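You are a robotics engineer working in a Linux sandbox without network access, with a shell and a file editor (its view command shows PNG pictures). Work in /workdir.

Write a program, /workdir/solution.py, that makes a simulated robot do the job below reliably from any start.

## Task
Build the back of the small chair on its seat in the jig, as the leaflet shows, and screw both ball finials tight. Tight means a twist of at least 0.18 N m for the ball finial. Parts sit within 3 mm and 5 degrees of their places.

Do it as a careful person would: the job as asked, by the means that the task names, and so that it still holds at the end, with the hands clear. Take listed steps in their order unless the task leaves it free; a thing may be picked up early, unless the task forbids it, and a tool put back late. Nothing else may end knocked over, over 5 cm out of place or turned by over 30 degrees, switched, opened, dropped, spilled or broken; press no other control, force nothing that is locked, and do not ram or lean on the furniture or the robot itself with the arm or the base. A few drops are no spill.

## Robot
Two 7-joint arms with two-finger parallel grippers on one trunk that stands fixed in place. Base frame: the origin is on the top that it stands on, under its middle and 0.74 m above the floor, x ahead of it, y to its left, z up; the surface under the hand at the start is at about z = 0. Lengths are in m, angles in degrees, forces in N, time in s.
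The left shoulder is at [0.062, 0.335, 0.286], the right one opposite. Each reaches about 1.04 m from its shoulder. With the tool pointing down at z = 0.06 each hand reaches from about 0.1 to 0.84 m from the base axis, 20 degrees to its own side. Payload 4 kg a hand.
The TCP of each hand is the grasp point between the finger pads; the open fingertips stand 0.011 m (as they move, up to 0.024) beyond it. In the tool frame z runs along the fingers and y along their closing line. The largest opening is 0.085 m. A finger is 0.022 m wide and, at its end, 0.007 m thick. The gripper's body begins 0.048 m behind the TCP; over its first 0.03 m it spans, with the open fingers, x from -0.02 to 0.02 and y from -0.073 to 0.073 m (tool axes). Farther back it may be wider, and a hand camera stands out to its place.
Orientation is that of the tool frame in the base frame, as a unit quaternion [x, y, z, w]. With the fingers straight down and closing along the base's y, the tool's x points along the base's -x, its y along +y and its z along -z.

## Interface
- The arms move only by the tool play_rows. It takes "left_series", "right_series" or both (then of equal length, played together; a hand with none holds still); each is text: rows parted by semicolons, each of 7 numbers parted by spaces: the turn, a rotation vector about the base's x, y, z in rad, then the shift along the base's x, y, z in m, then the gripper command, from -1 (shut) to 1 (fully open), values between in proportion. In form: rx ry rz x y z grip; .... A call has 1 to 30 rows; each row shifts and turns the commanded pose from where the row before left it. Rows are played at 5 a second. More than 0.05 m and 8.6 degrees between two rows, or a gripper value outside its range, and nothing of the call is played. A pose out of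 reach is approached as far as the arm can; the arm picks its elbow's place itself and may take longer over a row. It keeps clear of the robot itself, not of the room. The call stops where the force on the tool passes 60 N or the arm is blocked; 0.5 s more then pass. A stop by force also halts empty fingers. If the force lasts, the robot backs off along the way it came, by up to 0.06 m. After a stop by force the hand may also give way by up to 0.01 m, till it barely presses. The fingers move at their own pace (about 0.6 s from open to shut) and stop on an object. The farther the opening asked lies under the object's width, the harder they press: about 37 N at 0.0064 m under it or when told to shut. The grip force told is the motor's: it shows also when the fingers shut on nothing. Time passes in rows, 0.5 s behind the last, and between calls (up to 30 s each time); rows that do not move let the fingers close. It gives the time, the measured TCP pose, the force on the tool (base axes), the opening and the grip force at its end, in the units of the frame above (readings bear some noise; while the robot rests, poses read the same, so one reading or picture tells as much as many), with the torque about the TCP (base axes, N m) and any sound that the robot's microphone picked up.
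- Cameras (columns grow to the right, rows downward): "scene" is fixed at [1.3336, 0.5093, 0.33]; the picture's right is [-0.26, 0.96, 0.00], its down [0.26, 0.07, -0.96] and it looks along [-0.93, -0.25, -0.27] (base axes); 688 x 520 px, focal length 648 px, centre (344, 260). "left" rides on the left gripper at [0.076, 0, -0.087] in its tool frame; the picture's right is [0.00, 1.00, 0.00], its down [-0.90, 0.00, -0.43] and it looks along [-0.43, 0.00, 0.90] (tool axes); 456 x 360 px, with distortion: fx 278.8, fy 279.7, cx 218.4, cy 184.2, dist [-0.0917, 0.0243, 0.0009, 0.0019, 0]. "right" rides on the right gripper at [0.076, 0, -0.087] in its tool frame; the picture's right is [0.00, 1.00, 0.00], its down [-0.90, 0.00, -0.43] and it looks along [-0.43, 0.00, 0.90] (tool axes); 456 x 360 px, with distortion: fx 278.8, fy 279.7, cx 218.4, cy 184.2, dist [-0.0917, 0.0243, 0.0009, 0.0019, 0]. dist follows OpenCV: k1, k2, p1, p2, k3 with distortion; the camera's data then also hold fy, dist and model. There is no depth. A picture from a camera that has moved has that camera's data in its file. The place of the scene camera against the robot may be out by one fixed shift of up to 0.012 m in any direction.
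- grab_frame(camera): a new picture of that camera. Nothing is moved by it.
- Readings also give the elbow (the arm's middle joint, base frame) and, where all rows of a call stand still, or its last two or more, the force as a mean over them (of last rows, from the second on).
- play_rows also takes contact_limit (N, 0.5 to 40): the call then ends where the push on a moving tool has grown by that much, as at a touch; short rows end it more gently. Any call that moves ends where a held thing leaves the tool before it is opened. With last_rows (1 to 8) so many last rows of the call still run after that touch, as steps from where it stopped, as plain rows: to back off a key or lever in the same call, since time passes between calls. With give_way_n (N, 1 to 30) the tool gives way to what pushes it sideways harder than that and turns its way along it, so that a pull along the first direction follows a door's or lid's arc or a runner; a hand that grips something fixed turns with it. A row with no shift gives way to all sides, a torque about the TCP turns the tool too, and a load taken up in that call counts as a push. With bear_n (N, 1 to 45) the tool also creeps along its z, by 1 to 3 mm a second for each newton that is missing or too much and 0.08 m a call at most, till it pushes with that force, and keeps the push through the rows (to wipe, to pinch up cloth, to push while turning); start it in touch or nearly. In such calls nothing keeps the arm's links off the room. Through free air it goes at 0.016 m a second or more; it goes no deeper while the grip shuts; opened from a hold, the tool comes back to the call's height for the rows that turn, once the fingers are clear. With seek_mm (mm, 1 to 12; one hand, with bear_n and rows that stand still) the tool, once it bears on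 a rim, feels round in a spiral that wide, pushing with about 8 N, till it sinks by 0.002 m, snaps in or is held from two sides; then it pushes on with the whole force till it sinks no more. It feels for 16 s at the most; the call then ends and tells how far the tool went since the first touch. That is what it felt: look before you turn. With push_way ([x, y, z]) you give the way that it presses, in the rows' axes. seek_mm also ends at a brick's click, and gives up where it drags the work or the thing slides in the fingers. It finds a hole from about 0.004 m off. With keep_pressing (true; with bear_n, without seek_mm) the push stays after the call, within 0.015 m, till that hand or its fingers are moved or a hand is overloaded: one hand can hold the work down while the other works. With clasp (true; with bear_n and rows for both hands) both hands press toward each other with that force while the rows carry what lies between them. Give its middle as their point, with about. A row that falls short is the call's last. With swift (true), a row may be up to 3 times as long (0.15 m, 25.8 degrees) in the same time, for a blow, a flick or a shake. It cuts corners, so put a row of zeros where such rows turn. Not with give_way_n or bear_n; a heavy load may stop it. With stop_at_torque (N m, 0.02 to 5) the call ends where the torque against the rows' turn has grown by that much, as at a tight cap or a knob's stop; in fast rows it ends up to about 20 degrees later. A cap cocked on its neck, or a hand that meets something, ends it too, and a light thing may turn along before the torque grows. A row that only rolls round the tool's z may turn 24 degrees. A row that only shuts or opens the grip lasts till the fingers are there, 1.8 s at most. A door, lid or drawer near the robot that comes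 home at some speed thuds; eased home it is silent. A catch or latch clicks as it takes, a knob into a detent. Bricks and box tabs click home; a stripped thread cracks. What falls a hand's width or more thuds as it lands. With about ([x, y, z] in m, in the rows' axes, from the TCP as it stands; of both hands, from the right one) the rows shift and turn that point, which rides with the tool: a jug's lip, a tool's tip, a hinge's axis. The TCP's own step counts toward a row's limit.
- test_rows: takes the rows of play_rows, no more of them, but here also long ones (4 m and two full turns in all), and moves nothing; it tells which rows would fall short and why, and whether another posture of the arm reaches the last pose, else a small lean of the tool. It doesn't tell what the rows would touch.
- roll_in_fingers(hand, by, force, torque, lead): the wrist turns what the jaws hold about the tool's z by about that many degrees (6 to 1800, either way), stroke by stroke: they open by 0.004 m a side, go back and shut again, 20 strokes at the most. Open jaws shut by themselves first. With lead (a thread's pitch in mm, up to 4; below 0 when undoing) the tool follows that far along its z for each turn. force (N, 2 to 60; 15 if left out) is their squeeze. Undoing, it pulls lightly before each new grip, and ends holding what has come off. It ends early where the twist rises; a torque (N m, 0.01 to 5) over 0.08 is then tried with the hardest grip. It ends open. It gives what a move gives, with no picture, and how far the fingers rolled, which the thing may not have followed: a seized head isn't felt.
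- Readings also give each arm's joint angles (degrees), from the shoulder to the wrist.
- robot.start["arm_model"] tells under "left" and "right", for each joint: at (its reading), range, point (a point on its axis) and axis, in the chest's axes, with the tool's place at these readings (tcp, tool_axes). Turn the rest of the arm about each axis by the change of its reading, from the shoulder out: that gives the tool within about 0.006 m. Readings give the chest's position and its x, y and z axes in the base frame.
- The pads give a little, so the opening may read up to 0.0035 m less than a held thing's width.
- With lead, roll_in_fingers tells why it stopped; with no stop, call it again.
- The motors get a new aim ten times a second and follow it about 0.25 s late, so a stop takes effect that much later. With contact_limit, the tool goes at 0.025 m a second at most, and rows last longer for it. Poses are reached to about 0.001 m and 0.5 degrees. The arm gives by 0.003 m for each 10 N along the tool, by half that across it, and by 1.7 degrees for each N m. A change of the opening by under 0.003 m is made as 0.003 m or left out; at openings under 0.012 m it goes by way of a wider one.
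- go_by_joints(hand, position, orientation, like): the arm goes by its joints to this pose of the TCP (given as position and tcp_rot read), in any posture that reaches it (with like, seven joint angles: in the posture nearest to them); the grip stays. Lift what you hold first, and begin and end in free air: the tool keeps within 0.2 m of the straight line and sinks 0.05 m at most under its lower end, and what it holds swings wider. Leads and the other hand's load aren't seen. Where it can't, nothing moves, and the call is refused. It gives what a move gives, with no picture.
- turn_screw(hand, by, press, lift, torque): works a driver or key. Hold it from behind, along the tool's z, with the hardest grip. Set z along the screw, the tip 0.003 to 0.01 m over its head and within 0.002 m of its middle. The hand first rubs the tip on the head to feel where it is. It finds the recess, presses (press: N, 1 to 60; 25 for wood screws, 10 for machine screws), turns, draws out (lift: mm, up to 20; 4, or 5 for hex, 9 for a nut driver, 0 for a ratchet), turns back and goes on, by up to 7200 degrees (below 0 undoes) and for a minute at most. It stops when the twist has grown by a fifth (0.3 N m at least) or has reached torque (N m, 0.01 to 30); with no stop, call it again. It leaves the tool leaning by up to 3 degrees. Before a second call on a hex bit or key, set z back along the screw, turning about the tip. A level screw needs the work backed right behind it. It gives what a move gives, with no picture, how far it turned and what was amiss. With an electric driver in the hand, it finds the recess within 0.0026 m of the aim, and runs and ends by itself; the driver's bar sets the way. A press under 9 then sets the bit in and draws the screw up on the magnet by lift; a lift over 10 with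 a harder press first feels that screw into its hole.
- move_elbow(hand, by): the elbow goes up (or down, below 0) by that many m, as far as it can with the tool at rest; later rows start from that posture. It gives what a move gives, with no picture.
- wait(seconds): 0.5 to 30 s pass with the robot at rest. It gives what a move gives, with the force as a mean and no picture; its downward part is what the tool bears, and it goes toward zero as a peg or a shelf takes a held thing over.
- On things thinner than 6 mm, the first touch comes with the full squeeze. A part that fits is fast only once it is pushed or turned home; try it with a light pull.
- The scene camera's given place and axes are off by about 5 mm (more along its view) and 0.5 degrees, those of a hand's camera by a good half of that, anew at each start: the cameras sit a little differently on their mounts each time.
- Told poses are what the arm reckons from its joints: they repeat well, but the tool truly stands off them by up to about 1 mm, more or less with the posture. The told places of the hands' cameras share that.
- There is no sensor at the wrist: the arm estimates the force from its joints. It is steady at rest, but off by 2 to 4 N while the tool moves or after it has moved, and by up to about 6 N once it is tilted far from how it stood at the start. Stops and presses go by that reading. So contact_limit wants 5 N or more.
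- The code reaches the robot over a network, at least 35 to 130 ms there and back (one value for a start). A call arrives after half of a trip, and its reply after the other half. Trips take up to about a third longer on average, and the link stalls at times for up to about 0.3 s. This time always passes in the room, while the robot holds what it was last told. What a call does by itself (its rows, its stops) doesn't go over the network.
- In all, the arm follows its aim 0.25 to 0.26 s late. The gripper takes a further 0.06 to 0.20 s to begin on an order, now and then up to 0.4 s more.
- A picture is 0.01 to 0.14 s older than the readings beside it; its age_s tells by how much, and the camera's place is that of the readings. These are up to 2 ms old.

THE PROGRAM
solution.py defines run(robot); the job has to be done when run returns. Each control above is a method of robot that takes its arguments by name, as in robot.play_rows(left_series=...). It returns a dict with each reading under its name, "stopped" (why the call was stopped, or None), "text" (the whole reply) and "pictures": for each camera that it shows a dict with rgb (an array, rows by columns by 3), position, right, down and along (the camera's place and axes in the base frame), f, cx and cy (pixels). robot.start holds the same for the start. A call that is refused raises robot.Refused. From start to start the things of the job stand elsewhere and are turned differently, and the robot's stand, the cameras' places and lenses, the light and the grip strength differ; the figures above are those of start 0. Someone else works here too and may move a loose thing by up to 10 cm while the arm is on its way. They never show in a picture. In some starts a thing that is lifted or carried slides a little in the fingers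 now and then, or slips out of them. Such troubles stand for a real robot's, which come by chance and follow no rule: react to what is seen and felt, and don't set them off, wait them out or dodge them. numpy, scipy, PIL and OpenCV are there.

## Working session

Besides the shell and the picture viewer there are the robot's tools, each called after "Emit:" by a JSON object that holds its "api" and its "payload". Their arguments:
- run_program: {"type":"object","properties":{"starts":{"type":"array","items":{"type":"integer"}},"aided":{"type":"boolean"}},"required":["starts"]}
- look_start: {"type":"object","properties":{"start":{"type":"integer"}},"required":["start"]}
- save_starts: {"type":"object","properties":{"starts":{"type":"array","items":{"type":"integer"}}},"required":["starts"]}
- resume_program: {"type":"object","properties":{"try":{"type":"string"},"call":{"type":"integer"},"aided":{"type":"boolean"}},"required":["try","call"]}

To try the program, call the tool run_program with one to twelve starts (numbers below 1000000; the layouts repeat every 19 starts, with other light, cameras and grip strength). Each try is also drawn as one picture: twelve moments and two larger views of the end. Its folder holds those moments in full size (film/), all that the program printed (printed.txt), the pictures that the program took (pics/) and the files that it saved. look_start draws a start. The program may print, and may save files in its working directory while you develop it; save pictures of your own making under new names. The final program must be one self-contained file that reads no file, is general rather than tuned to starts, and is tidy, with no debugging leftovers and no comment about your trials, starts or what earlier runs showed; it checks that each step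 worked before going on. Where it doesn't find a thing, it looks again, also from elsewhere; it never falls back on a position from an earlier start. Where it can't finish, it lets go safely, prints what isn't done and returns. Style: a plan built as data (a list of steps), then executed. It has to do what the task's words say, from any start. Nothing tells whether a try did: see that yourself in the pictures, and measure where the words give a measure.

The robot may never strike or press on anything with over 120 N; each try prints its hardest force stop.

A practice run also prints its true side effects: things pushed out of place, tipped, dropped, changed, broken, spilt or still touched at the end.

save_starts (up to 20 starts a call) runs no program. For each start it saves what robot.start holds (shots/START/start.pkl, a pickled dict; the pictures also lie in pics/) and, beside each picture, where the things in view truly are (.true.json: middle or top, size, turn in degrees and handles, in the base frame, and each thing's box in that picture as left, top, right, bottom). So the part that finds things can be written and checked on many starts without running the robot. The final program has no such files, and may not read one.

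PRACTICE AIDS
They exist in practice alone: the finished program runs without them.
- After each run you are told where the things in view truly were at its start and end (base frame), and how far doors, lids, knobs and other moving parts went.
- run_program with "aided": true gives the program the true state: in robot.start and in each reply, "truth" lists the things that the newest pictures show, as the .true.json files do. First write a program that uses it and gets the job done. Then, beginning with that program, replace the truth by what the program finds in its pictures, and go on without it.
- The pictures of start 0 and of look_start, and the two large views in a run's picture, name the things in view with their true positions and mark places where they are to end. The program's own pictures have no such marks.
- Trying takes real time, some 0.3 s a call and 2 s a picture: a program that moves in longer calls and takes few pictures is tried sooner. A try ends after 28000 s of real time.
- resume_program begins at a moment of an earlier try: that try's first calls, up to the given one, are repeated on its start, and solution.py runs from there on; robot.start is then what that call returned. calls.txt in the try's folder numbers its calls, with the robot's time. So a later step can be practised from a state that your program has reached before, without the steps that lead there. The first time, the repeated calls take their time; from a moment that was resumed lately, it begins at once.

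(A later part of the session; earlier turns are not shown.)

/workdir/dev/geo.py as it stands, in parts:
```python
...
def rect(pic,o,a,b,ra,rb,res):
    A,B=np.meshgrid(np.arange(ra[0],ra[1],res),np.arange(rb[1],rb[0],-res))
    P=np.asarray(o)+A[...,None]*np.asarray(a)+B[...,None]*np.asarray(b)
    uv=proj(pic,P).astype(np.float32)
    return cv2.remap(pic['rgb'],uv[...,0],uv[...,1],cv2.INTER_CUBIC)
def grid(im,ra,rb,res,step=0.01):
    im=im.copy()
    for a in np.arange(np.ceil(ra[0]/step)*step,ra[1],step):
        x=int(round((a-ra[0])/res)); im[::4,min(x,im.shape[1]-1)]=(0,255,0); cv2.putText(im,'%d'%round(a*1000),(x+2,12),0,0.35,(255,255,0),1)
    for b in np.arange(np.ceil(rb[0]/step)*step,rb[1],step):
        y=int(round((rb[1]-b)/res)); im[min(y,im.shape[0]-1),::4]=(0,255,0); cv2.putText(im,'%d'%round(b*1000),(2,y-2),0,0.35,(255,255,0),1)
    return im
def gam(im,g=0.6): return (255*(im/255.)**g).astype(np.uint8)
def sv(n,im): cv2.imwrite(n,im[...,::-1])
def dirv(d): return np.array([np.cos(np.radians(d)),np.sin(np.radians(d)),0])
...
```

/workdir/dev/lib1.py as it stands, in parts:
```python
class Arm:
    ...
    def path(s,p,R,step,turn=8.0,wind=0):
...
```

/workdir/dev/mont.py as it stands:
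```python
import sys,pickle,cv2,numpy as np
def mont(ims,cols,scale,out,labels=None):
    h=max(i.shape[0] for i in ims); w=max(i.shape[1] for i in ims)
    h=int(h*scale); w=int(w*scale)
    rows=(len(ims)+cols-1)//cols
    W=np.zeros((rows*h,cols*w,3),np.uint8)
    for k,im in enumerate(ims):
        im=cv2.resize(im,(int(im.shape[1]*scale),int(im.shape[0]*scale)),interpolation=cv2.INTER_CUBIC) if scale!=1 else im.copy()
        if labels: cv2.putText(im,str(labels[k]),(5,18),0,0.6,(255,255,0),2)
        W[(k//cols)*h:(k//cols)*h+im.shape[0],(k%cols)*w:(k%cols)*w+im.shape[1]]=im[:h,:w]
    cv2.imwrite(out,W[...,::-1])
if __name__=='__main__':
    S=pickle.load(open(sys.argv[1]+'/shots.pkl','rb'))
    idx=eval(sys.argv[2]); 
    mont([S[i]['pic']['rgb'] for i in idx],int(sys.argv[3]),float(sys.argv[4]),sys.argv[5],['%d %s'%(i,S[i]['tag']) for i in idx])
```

```bash
cd /workdir; cat runs/008*/printed.txt | cut -c1-170 | grep -v settle | head -36; python3 dev/mont.py runs/008_start0 "range(3,15)" 6 0.75 /tmp/b.png
cat > /tmp/t.py <<'E'
import sys; sys.path.insert(0,'/workdir/dev')
from geo import *
S=pickle.load(open('/workdir/runs/008_start0/shots.pkl','rb'))
ims=[]
ra=(-0.12,0.12); rb=(-0.04,0.24); res=0.0004
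for i in range(3):
    ims.append(grid(gam(rect(S[i]['pic'],S[i]['read']['left_position'],dirv(0),Z,ra,rb,res),0.5),ra,rb,res,0.02))
sv('/tmp/a.png',np.hstack(ims))
E
python3 /tmp/t.py
```

```text
go         1.0 p [ 0.3745 -0.0291  0.3359] e [-0.7 -0.2  0.6] [ 0.1 -0.1  0. ] F [0.8, 0.4, -1.0] [0.0, 0.25, -0.09] w 0.0852 [ 39  17  -6  81   2  82 135]  
go         3.1 p [ 0.3988 -0.2996  0.3594] e [-1.2  0.4 -0.6] [ 0.2 -0.2  0. ] F [1.8, 0.9, 0.0] [-0.11, 0.33, 0.0] w 0.0852 [ 14   3  10  93  -1  83 136]  
go         6.1 p [0.4194 0.2998 0.3497] e [-0.6 -0.2 -0.3] [-0.  -0.2 -0.2] F [-0.6, -0.3, 0.6] [0.04, -0.17, -0.09] w 0.0852 [ 35   7  35  92  -4  82 -90]  
go         8.0 p [0.4996 0.1994 0.1494] e [-0.4 -0.6 -0.6] [0.1 0.1 0.2] F [0.1, -0.6, 1.8] [0.04, -0.12, 0.01] w 0.0852 [ 36  32  29  98 -18  55 -90]  
goj [  7.  32.   2. 104. -73.  66. -49.] right t 18.1 pos [ 0.4998 -0.0159  0.2579] err [-0.2 -0.2 -0.5] F [-0.6, -1.0, 0.8] T [-0.04, 0.02, 0.13] w 0.0852 0.0 q [7.2, 32
jaws       19.4 p [0.4994 0.1995 0.1493] e [-0.6 -0.5 -0.7] [-0.2  0.   0.1] F [-0.1, -0.9, 2.1] [0.07, -0.1, 0.03] w 0.0356 [ 36  32  29  99 -18  55 -90]  
go         22.5 p [0.5    0.1994 0.1497] e [ 0.  -0.6 -0.3] [ 0.2 -0.2 -0.1] F [-0.7, -0.4, 1.9] [0.03, -0.16, 0.09] w 0.036 [ 20  30   5  98  -3  52 -14]  
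go         30.3 p [ 0.401  -0.4509  0.3609] e [ 1.  -0.9  0.9] [ 0.3  0.  -0. ] F [1.5, 1.3, -1.4] [-0.28, 0.25, -0.08] w 0.0852 [-26   7  -7  89   1  84 119]  
go         35.3 p [0.7634 0.4308 0.2155] e [-0.3  0.2 -0.9] [-0.   0.2  0.1] F [-1.2, -1.5, 2.1] [0.21, 0.0, 0.28] w 0.042 [   2   39   27   85  -63   35 -111]  
go         36.9 p [0.8017 0.4253 0.0698] e [-0.2  0.1 -0.6] [-0.   0.2  0.1] F [-0.5, -1.3, 3.8] [0.14, 0.17, 0.17] w 0.042 [ -4  54  15  83 -82  23 -90]  
go         40.0 p [0.8402 0.4205 0.0245] e [0.1 0.7 0.1] [ 0.   0.  -0.1] F [-3.3, -0.2, 6.1] [0.02, 0.28, 0.13] w 0.042 [ -4  63  16  73 -81  23 -94]  
      tip err [-0.4 -1.1 -0. ]
jaws       44.0 p [0.8402 0.4183 0.0256] e [ 0.1 -1.2  1.2] [-0.  -0.2 -0.1] F [-3.2, -1.2, 8.0] [0.17, 0.13, 0.22] w 0.0264 [ -4  62  15  74 -81  23 -94]  
go         45.6 p [0.8401 0.4193 0.0439] e [ 0.  -0.2 -0.5] [-0.  -0.1 -0.1] F [-1.5, -1.9, 2.3] [0.22, -0.08, 0.31] w 0.0264 [ -3  61  17  74 -78  24 -98]  
go         46.8 p [0.8395 0.4184 0.1629] e [-0.6 -1.1 -1.5] [ 0.   0.  -0.1] F [-1.0, -0.2, 2.1] [0.03, -0.03, 0.01] w 0.0264 [   2   52   28   71  -64   36 -117]  
      TRUE ball finial [0.852, 0.417, 0.15] -98.0 82 [0.134, 0.166]
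      TRUE ball finial [0.391, 0.351, 0.013] 32.0 83 [-0.002, 0.028]
axis [-0.0004  0.0017  1.    ]
go         55.7 p [0.5016 0.1489 0.1714] e [-0.2 -1.8  1.2] [0.1 0.1 0.3] F [1.1, 1.5, 1.6] [0.12, 0.29, -0.07] w 0.0264 [-30  30 -48 131  22  -8  14]  
go         57.4 p [0.5009 0.1501 0.0753] e [-0.9 -0.6  0.1] [ 0.   0.2 -0.2] F [-1.8, -0.3, 4.2] [0.37, 0.03, 0.23] w 0.0264 [-16  43 -29 135  20 -28  24]  
      TRUE ball finial [0.508, 0.143, 0.061] 42.0 1 [0.042, 0.08]
      TRUE ball finial [0.391, 0.351, 0.013] 32.0 83 [-0.002, 0.028]
go         59.3 p [0.502  0.15   0.0705] e [ 0.3 -0.7  5.3] [ 0.1  0.1 -0.3] F [-0.7, -0.9, 3.6] [0.41, 0.11, 0.28] w 0.0264 [-15  44 -28 135  20 -29  24] stopped in row 
      TRUE ball finial [0.509, 0.143, 0.056] 42.0 1 [0.037, 0.075]
      TRUE ball finial [0.391, 0.351, 0.013] 32.0 83 [-0.002, 0.028]
jaws       60.3 p [0.502  0.15   0.0704] e [ 0.3 -0.7  0.7] [ 0.1  0.1 -0.3] F [-0.8, -0.8, 3.9] [0.42, 0.12, 0.28] w 0.0396 [-15  44 -28 135  20 -29  24]  
go         62.2 p [0.4782 0.1744 0.1069] e [ 0.6 -0.4  0.6] [ 0.1  0.  -0.1] F [0.1, -1.1, 2.0] [0.35, 0.13, 0.04] w 0.0396 [-24  37 -34 138  25 -24  21]  
      TRUE ball finial [0.509, 0.142, 0.056] 42.0 0 [0.037, 0.075]
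      TRUE ball finial [0.391, 0.351, 0.013] 32.0 83 [-0.002, 0.028]
go         63.8 p [0.4775 0.1742 0.2576] e [-0.1 -0.6  1.3] [ 0.2  0.1 -0.1] F [0.9, -1.0, 2.1] [0.41, 0.2, -0.04] w 0.0396 [-62  28 -84 127  28  13   8]  
go         66.7 p [0.4389 0.2741 0.2159] e [ 0.1 -0.4 -0.5] [ 0.1 -0.  -0.1] F [-0.2, 0.1, 1.2] [-0.03, 0.0, -0.05] w 0.0428 [  0  48 -46  81  40 107   6]  
go         68.1 p [0.4185 0.307  0.07  ] e [ 0.1 -0.2 -0.4] [ 0.2  0.1 -0.1] F [0.5, -0.4, 2.4] [-0.14, -0.05, -0.12] w 0.0428 [ -2  58 -42  94  47  88  -2]  
go         71.2 p [0.4004 0.3377 0.0264] e [ 2.5 -2.2  2. ] [-1.  -0.7 -0.1] F [1.2, -2.7, 7.0] [-0.71, -0.45, -0.01] w 0.0428 [ -5  60 -40 101  52  80  -6]  
      tip err [-0.5  0.3  0.4]
jaws       75.5 p [0.3964 0.3429 0.0257] e [-0.9  2.7  1.7] [ 0.  -0.3  0.6] F [1.5, -1.3, 10.5] [-0.41, 0.14, 0.02] w 0.0264 [ -6  60 -40 102  52  79  -6]  
go         77.0 p [0.3948 0.3432 0.0412] e [-2.5  3.  -2.8] [1.6 0.7 0.3] F [0.7, -1.8, -0.3] [0.18, 0.09, -0.11] w 0.0264 [ -5  59 -40 101  51  82  -5]  
```

View /tmp/a.png

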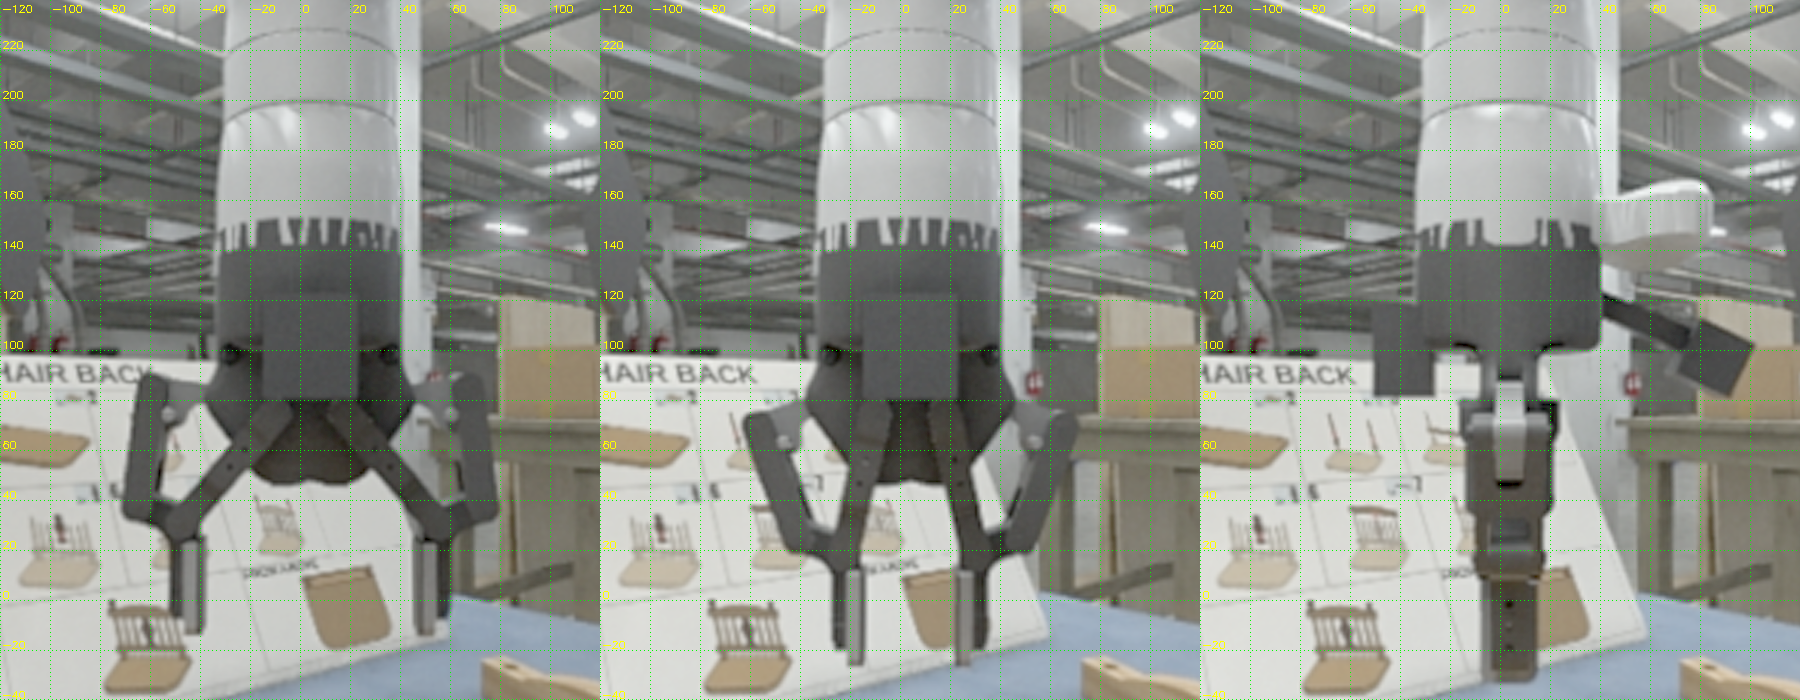

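View /tmp/b.png

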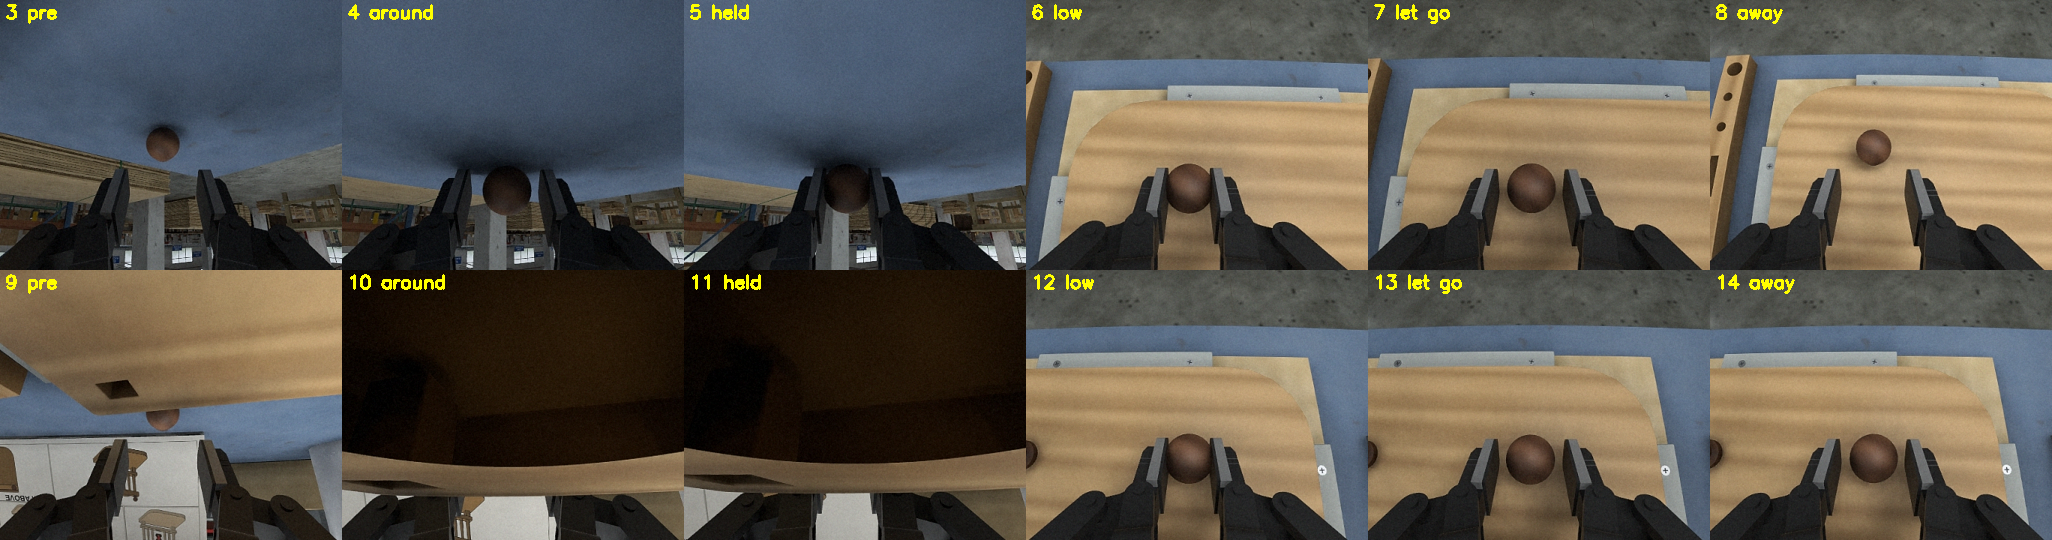

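```bash
cd /workdir; ls; ls dev runs; cat dev/lib0.py dev/kin0.py dev/lib1.py
```

```text
dev
pics
runs
shots
solution.py
start0
dev:
e1.py
e2.py
e3.py
e4.py
e5.py
geo.py
kin0.py
lib0.py
lib1.py
mont.py

runs:
002_start1
003_start0
004_start0
005_start0
006_start0
007_start0
008_start0
import math, pickle, json
import numpy as np, cv2
from scipy.spatial.transform import Rotation as Rot
np.set_printoptions(precision=4, suppress=True, linewidth=200)
DOWN = Rot.from_quat([0,1,0,0])
def rz(d): return Rot.from_euler('z', d, degrees=True)
def ry(d): return Rot.from_euler('y', d, degrees=True)
def rx(d): return Rot.from_euler('x', d, degrees=True)
def down(yaw, pitch=0.0):
    """tool down; camera looks toward heading yaw; pitch>0 tilts the fingers toward the heading"""
    return rz(yaw)*ry(-pitch)*DOWN
CAM=np.array([0.076,0,-0.087]); ALONG=np.array([-0.43,0,0.903])
class Rig:
    def __init__(s, robot):
        s.r=robot; s.last=robot.start; s.g={'left':1.0,'right':1.0}; s.n=0; s.shots=[]
    def pos(s,h): return np.array(s.last[h+'_position'],float)
    def rot(s,h): return Rot.from_quat(s.last[h+'_tcp_rot'])
    def call(s,name,**k):
        out=getattr(s.r,name)(**k)
        if 'left_position' in out and 'right_position' in out: s.last=out
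        else: s.last={**s.last,**out}
        return out
    def rows(s,h,p,R=None,g=None,step=0.045,turn=8.0):
        p0,R0=s.pos(h),s.rot(h)
        R=R0 if R is None else R
        d=np.asarray(p)-p0; w=(R*R0.inv()).as_rotvec()
        n=max(1,math.ceil(np.linalg.norm(d)/step),math.ceil(np.degrees(np.linalg.norm(w))/turn))
        if g is not None: s.g[h]=g
        return [[*(w/n),*(d/n),s.g[h]] for _ in range(n)]
    def play(s,h,rows,**k):
        for i in range(0,len(rows),30):
            out=s.call('play_rows',**{h+'_series':'; '.join(' '.join('%.6f'%v for v in r) for r in rows[i:i+30])},**k)
            if out['stopped']: print('STOP',out['stopped']); break
        return out
    def move(s,h,p,R=None,g=None,step=0.045,turn=8.0,**k):
        out=s.play(h,s.rows(h,p,R,g,step,turn),**k)
        s.say(h,'move',p); return out
    def say(s,h,tag='',p=None):
        L=s.last
        print(tag,h,'t',L['t'],'pos',s.pos(h),'err',None if p is None else np.round((s.pos(h)-p)*1000,1),'F',L[h+'_force'],'T',L[h+'_ft_torque'],'w',L[h+'_width'],L[h+'_grip_force'],'q',L[h+'_joint angles'])
    def grip(s,h,w):
        s.g[h]=float(np.clip(w/0.0425-1,-1,1))
        out=s.play(h,[[0,0,0,0,0,0,s.g[h]]]); s.say(h,'grip'); return out
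    def look(s,cam,tag=''):
        out=s.r.grab_frame(camera=cam)
        pic=out['pictures'][cam]
        s.shots.append(dict(pic=pic,tag=tag,cam=cam,read={k:v for k,v in s.last.items() if k not in('pictures','text')},truth=out.get('truth')))
        return pic
    def view(s,h,target,dist,R,tag=''):
        p=np.asarray(target)-R.apply(CAM+dist*ALONG)
        s.move(h,p,R); return s.look(h,tag)
    def save(s):
        pickle.dump(s.shots,open('shots.pkl','wb'))
class Kin:
    def __init__(s, m, chest):
        s.at=np.radians(m['at']); s.lim=np.radians(m['range']); s.P=np.array(m['point'])+chest
        s.A=np.array(m['axis']); s.A/=np.linalg.norm(s.A,axis=1)[:,None]
        s.tcp=np.array(m['tcp'])+chest; s.R0=Rot.from_matrix(np.array(m['tool_axes']).T).as_matrix()
        s.K=[np.array([[0,-a[2],a[1]],[a[2],0,-a[0]],[-a[1],a[0],0]]) for a in s.A]; s.K2=[k@k for k in s.K]
    def fk(s,q):
        R=np.eye(3); t=np.zeros(3); P=np.empty((7,3)); A=np.empty((7,3))
        for i in range(7):
            P[i]=R@s.P[i]+t; A[i]=R@s.A[i]
            d=q[i]-s.at[i]
            R=R@(np.eye(3)+math.sin(d)*s.K[i]+(1-math.cos(d))*s.K2[i]); t=P[i]-R@s.P[i]
        return R@s.tcp+t, R@s.R0, P, A
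    def ik(s,p,Rm,q,rest=None,iters=60):
        q=np.array(q,float)
        for _ in range(iters):
            t,R,P,A=s.fk(q)
            e=np.r_[p-t,0.3*cv2.Rodrigues(Rm@R.T)[0].ravel()]
            J=np.vstack([np.cross(A,t-P).T,0.3*A.T])
            Ji=J.T@np.linalg.inv(J@J.T+1e-4*np.eye(6))
            dq=Ji@e
            if rest is not None:
                w=np.array([0,0,1,0,0.3,0,0])
                dq+=(np.eye(7)-Ji@J)@(0.5*w*(rest-q))
            m=np.abs(dq).max()
            if m>0.4: dq*=0.4/m
            q+=dq
            if m<1e-3: break
        t,R,P,A=s.fk(q)
        return q, np.linalg.norm(p-t)+0.3*np.linalg.norm(cv2.Rodrigues(Rm@R.T)[0])
    def margin(s,q): return np.degrees(np.minimum(q-s.lim[:,0],s.lim[:,1]-q).min())
    def posture(s,p,R):
        Rm=R.as_matrix(); w=p-0.31*Rm[:,2]-s.P[1]
        head=math.atan2(w[1],w[0])*s.A[0][2]
        best=None
        for q3 in (0,-30,30,-60,60):
            for q5,q6 in ((0,80),(90,60),(-90,60),(0,-50)):
                seed=np.array([head-np.radians(q3)*0.7,0.5,np.radians(q3),1.5,np.radians(q5),np.radians(q6),0])
                q,e=s.ik(p,Rm,seed,seed)
                q=(q+np.pi)%(2*np.pi)-np.pi
                if e>2e-3 or q[3]<0: continue
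                sc=min(s.margin(q),25)+100*s.fk(q)[2][3][2]
                if s.margin(q)>2 and (best is None or sc>best[0]): best=(sc,q)
        return None if best is None else best[1]
def goj(g,h,p,R):
    k=g.kin[h]; q=k.posture(np.asarray(p,float),R)
    if q is None: print('no posture',p); return False
    try:
        g.call('go_by_joints',hand=h,position=[float(v) for v in p],orientation=[float(v) for v in R.as_quat()],like=[float(v) for v in np.degrees(q)])
    except g.r.Refused as e:
        print('refused',e); return False
    g.say(h,'goj %s'%np.degrees(q).round(),np.asarray(p)); return True
def viewj(g,h,target,dist,R,tag=''):
    p=np.asarray(target)-R.apply(CAM+dist*ALONG)
    if goj(g,h,p,R): return g.look(h,tag)
def mk(robot):
    g=Rig(robot); g.kin={h:Kin(robot.start['arm_model'][h],np.array(robot.start['chest position'])) for h in('left','right')}
    return g
class Arm:
    def __init__(s,g,h):
        s.g=g; s.h=h; s.ap=g.pos(h); s.aR=g.rot(h); s.kin=g.kin[h]; s.open=1.0
    @property
    def p(s): return s.g.pos(s.h)
    @property
    def R(s): return s.g.rot(s.h)
    @property
    def F(s): return np.array(s.g.last[s.h+'_force'])
    @property
    def q(s): return np.radians(s.g.last[s.h+'_joint angles'])
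    def sync(s):
        s.ap=np.clip(s.ap,s.p-0.0008,s.p+0.0008)
        w=(s.aR*s.R.inv()).as_rotvec(); lim=np.radians(0.4)
        s.aR=Rot.from_rotvec(np.clip(w,-lim,lim))*s.R
    def send(s,rows,free=True,tag='',**k):
        for i in range(0,len(rows),30):
            part=rows[i:i+30]
            out=s.g.call('play_rows',**{s.h+'_series':'; '.join(' '.join('%.6f'%v for v in [*r,s.open]) for r in part)},**k)
            for r in part: s.ap=s.ap+r[3:6]; s.aR=Rot.from_rotvec(r[:3])*s.aR
            if out['stopped']: break
        L=s.g.last; h=s.h
        print('%-10s'%tag,L['t'],'p',s.p,'e',np.round((s.p-s.ap)*1000,1),np.round(np.degrees((s.R*s.aR.inv()).as_rotvec()),1),'F',L[h+'_force'],L[h+'_ft_torque'],'w',L[h+'_width'],np.round(np.degrees(s.q)).astype(int),out['stopped'] or '',{kk:v for kk,v in out.items() if 'went' in kk} or '')
        if free or out['stopped']: s.sync()
        return out
    def path(s,p,R,step,turn=8.0,wind=0):
        d=np.asarray(p)-s.ap
        if wind:
            D=(R*s.aR.inv()); qq=D.as_quat(); tw=np.degrees(2*math.atan2(qq[2],qq[3])); tw=(tw+180)%360-180
            tw2=tw-360*np.sign(tw); sw=(rz(-tw)*D).as_rotvec()
            n=max(1,math.ceil(np.linalg.norm(d)/step),math.ceil((abs(tw2)+np.degrees(np.linalg.norm(sw)))/turn))
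            Rs=[rz(tw2*k/n)*Rot.from_rotvec(sw*k/n)*s.aR for k in range(n+1)]
        else:
            w=(R*s.aR.inv()).as_rotvec()
            n=max(1,math.ceil(np.linalg.norm(d)/step),math.ceil(np.degrees(np.linalg.norm(w))/turn))
            Rs=[Rot.from_rotvec(w*k/n)*s.aR for k in range(n+1)]
        return [np.r_[(Rs[k+1]*Rs[k].inv()).as_rotvec(),d/n] for k in range(n)]
    def margin(s,rows):
        q=s.q; p=s.ap; R=s.aR; m=999
        for r in rows:
            p=p+r[3:]; R=Rot.from_rotvec(r[:3])*R
            q,e=s.kin.ik(p,R.as_matrix(),q,iters=8)
            m=min(m,s.kin.margin(q) if e<0.003 else -999)
        return m
    def go(s,p,R=None,step=0.04,turn=8.0,tag='go',**k):
        R=s.aR if R is None else R
        rows=s.path(p,R,step,turn)
        if s.margin(rows)<0 and (R*s.aR.inv()).magnitude()>0.3:
            r2=s.path(p,R,step,turn,1)
            if s.margin(r2)>s.margin(rows): rows=r2
        return s.send(rows,tag=tag,**k)
    def settle(s,target,tip=(0,0,0)):
        for i in range(3):
            e=np.asarray(target)-(s.p+s.R.apply(tip))
            d=np.round(e*1000/1.15)/1000
            if not d.any(): break
            s.send([np.r_[0,0,0,d]],tag='settle')
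        print('      tip err',np.round((s.p+s.R.apply(tip)-target)*1000,1))
    def jaws(s,w):
        s.open=float(np.clip(w/0.0425-1,-1,1)); return s.send([np.zeros(6)],free=False,tag='jaws')
    def look(s,tag=''): return s.g.look(s.h,tag)
def things(g,name):
    return [t for t in g.last['truth'] if name in t['name']]
def tell(g,name):
    for t in things(g,name): print('      TRUE',t['name'],t['centre'],t['yaw'],t['tilt'],t['foot_top_z'])
U=np.array([1,1,0])/2**.5; V=np.array([-1,1,0])/2**.5; Z=np.array([0,0,1.])
def dirv(d): return np.array([np.cos(np.radians(d)),np.sin(np.radians(d)),0])
def seat_of(g):
    c=np.array(things(g,'seat')[0]['centre']); c0=np.array([0.4313,0.1343,0])
    return c0+U*0.05*round((c-c0)@U/0.05)
```

```bash
cd /workdir; cat dev/e4.py dev/e5.py dev/geo.py dev/mont.py
```

```text
def run(robot):
    g=mk(robot); A=Arm(g,'left'); B=Arm(g,'right')
    SEAT=seat_of(g)
    def S(u,v,z): return SEAT+u*U+v*V+[0,0,z]
    R=down(-135)
    B.go(B.p+[0,0,0.05]); B.go([0.4,-0.45,0.36],down(-80))
    A.go([0.42,0.3,0.35],down(-60))
    print(robot.test_rows(left_series='0 0 -1.3 -0.3 -0.3 0 1'))
    print(robot.test_rows(left_series='0 0 2.3 -0.3 -0.3 0 1; 0 0 0 1 0 0 1'))
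    def peg(src,dst,zg,foot,depth,name,high):
        A.open=-0.1
        A.go(np.r_[src[:2],max(A.p[2],0.33)],R)
        A.go(np.r_[src[:2],zg],R,step=0.03); A.settle(np.r_[src[:2],zg])
        A.jaws(0)
        tip=A.R.inv().apply(np.r_[src[:2],foot]-A.p)
        A.go(A.ap+[0,0,0.025],step=0.006)
        A.go(np.r_[A.ap[:2],zg-foot+high],step=0.03)
        A.go(dst+[0,0,zg-foot]+[0,0,high-dst[2]],step=0.03)
        A.go(dst+[0,0,zg-foot+0.003],step=0.02); A.settle(dst+[0,0,0.003],tip)
        A.look('over '+name)
        A.go(A.ap-[0,0,0.003+depth+0.004],step=0.003,contact_limit=10,free=False,tag='insert')
        print('      foot z',A.p+A.R.apply(tip),dst[2]-depth)
        A.jaws(0.035)
        A.go(np.r_[A.ap[:2],0.33],step=0.03)
        tell(g,name)
    peg(S(-0.28,0.09,0),S(0.125,0.095,0.037),0.2,0.006,0.018,'post',0.06)
    peg(S(-0.35,0.09,0),S(-0.125,0.095,0.037),0.2,0.006,0.018,'post',0.06)
    def rail(name,zg,zend,w):
        t=things(g,name)[0]; c=np.array(t['centre']); yaw=t['yaw']%180+180
        Rr=down(yaw)
        A.open=(w+0.016)/0.0425-1
        A.go(np.r_[c[:2],0.33],Rr); A.go(np.r_[c[:2],0.15]); A.look('above '+name)
        A.go(np.r_[c[:2],zg],step=0.02); A.settle(np.r_[c[:2],zg]); A.jaws(0); A.look('held')
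        tip=A.R.inv().apply(np.r_[c[:2],0]-A.p)
        A.go(A.ap+[0,0,0.02],step=0.01); A.go(np.r_[c[:2],0.28+zg],step=0.03)
        A.go(S(0,0.095,0.28+zg),R,step=0.03,turn=6)
        A.go(S(0,0.095,0.256+zg),R,step=0.02); A.settle(S(0,0.095,0.256),tip); A.look('over'); g.look('scene')
        tell(g,name)
        for z in (0.245,0.235,0.22,0.21,0.2,0.17,0.12,0.09,0.075,0.063):
            z=max(z,zend-0.004)
            o=A.go(np.r_[A.ap[:2],z+zg],step=0.004,contact_limit=10,free=False,tag='insert')
            if o['stopped'] or z<zend: break
        print('      foot z',A.p+A.R.apply(tip))
        A.look('in'); g.look('scene')
        A.jaws(w+0.016)
        A.go(np.r_[A.ap[:2],0.33],step=0.03)
        tell(g,name); tell(g,'post')
    rail('lower',0.024,0.067,0.03)
    for us,ud in ((-0.249,0.088),(-0.293,0.052),(-0.337,-0.052),(-0.381,-0.088)):
        peg(S(us,0.025,0),S(ud,0.095,0.087),0.14,0.012,0.012,'spindle',0.26)
    peg(S(-0.315,-0.045,0),S(0,0.095,0.087),0.135,0.012,0.012,'splat',0.26)
    rail('crest',0.036,0.207,0.022)
    tell(g,'')
    g.save()
def run(robot):
    g=mk(robot); A=Arm(g,'left'); B=Arm(g,'right')
    SEAT=seat_of(g)
    def S(u,v,z): return SEAT+u*U+v*V+[0,0,z]
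    B.go(B.p+[0,0,0.05]); B.go([0.4,-0.3,0.36],down(-40))
    A.go([0.42,0.3,0.35],down(-90))
    A.go([0.5,0.2,0.15],down(-90))
    Rb=down(90,60)
    pb=np.array([0.5,0.2,0.21])-Rb.apply(CAM+0.33*ALONG)
    goj(g,'right',pb,Rb); B.ap=B.p; B.aR=B.R
    B.look('open'); A.jaws(0.036); B.look('36'); A.go(A.ap,down(-180)); B.look('side')
    B.go([0.4,-0.45,0.36],down(-80))
    for k,t in enumerate(things(g,'finial')):
        c=np.array(t['centre']); a=t['yaw']-90; al=40
        ball=c+dirv(a)*0.006
        R=down(a+180,al); zt=R.apply(Z)
        tcp=ball-zt*0.011+Z*0.003
        A.open=0.042/0.0425-1
        A.go(tcp-zt*0.12+Z*0.1,R); A.go(tcp-zt*0.06,R); A.look('pre')
        A.go(tcp,step=0.01,contact_limit=8); A.settle(tcp); A.look('around')
        A.jaws(0); A.look('held')
        bt=A.R.inv().apply(ball-A.p); at=A.R.inv().apply(dirv(a)*np.cos(0.12)+Z*np.sin(0.12))
        A.go(A.ap+Z*0.02,step=0.005); A.go(A.ap+Z*0.12); tell(g,'finial')
        R2=down(135,al-83)
        print('axis',R2.apply(at))
        dst=S(0.06-0.12*k,-0.05,0.037+0.025)
        A.go(dst-R2.apply(bt)+Z*0.1,R2); A.go(dst-R2.apply(bt)+Z*0.005,R2,step=0.02); A.look('low'); tell(g,'finial')
        A.go(A.ap-Z*0.01,step=0.002,contact_limit=5,free=False); tell(g,'finial')
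        A.jaws(0.04); A.look('let go')
        A.go(A.ap-R2.apply(Z)*0.05,step=0.01); A.look('away'); tell(g,'finial')
        A.go(A.ap+Z*0.15)
    g.save()
import numpy as np, cv2, pickle
from scipy.spatial.transform import Rotation as Rot
np.set_printoptions(precision=4, suppress=True, linewidth=200)
def proj(pic,P):
    P=np.asarray(P,float); d=P-pic['position']
    z=d@pic['along']; x=d@pic['right']/z; y=d@pic['down']/z
    if 'dist' in pic:
        k1,k2,p1,p2,k3=pic['dist']; r2=x*x+y*y; f=1+r2*(k1+r2*(k2+r2*k3))
        x,y=x*f+2*p1*x*y+p2*(r2+2*x*x), y*f+p1*(r2+2*y*y)+2*p2*x*y
    return np.stack([pic['f']*x+pic['cx'],pic.get('fy',pic['f'])*y+pic['cy']],-1)
def rect(pic,o,a,b,ra,rb,res):
    A,B=np.meshgrid(np.arange(ra[0],ra[1],res),np.arange(rb[1],rb[0],-res))
    P=np.asarray(o)+A[...,None]*np.asarray(a)+B[...,None]*np.asarray(b)
    uv=proj(pic,P).astype(np.float32)
    return cv2.remap(pic['rgb'],uv[...,0],uv[...,1],cv2.INTER_CUBIC)
def grid(im,ra,rb,res,step=0.01):
    im=im.copy()
    for a in np.arange(np.ceil(ra[0]/step)*step,ra[1],step):
        x=int(round((a-ra[0])/res)); im[::4,min(x,im.shape[1]-1)]=(0,255,0); cv2.putText(im,'%d'%round(a*1000),(x+2,12),0,0.35,(255,255,0),1)
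    for b in np.arange(np.ceil(rb[0]/step)*step,rb[1],step):
        y=int(round((rb[1]-b)/res)); im[min(y,im.shape[0]-1),::4]=(0,255,0); cv2.putText(im,'%d'%round(b*1000),(2,y-2),0,0.35,(255,255,0),1)
    return im
def gam(im,g=0.6): return (255*(im/255.)**g).astype(np.uint8)
def sv(n,im): cv2.imwrite(n,im[...,::-1])
def dirv(d): return np.array([np.cos(np.radians(d)),np.sin(np.radians(d)),0])
Z=np.array([0,0,1.])
import sys,pickle,cv2,numpy as np
def mont(ims,cols,scale,out,labels=None):
    h=max(i.shape[0] for i in ims); w=max(i.shape[1] for i in ims)
    h=int(h*scale); w=int(w*scale)
    rows=(len(ims)+cols-1)//cols
    W=np.zeros((rows*h,cols*w,3),np.uint8)
    for k,im in enumerate(ims):
        im=cv2.resize(im,(int(im.shape[1]*scale),int(im.shape[0]*scale)),interpolation=cv2.INTER_CUBIC) if scale!=1 else im.copy()
        if labels: cv2.putText(im,str(labels[k]),(5,18),0,0.6,(255,255,0),2)
        W[(k//cols)*h:(k//cols)*h+im.shape[0],(k%cols)*w:(k%cols)*w+im.shape[1]]=im[:h,:w]
    cv2.imwrite(out,W[...,::-1])
if __name__=='__main__':
    S=pickle.load(open(sys.argv[1]+'/shots.pkl','rb'))
    idx=eval(sys.argv[2]); 
    mont([S[i]['pic']['rgb'] for i in idx],int(sys.argv[3]),float(sys.argv[4]),sys.argv[5],['%d %s'%(i,S[i]['tag']) for i in idx])
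```

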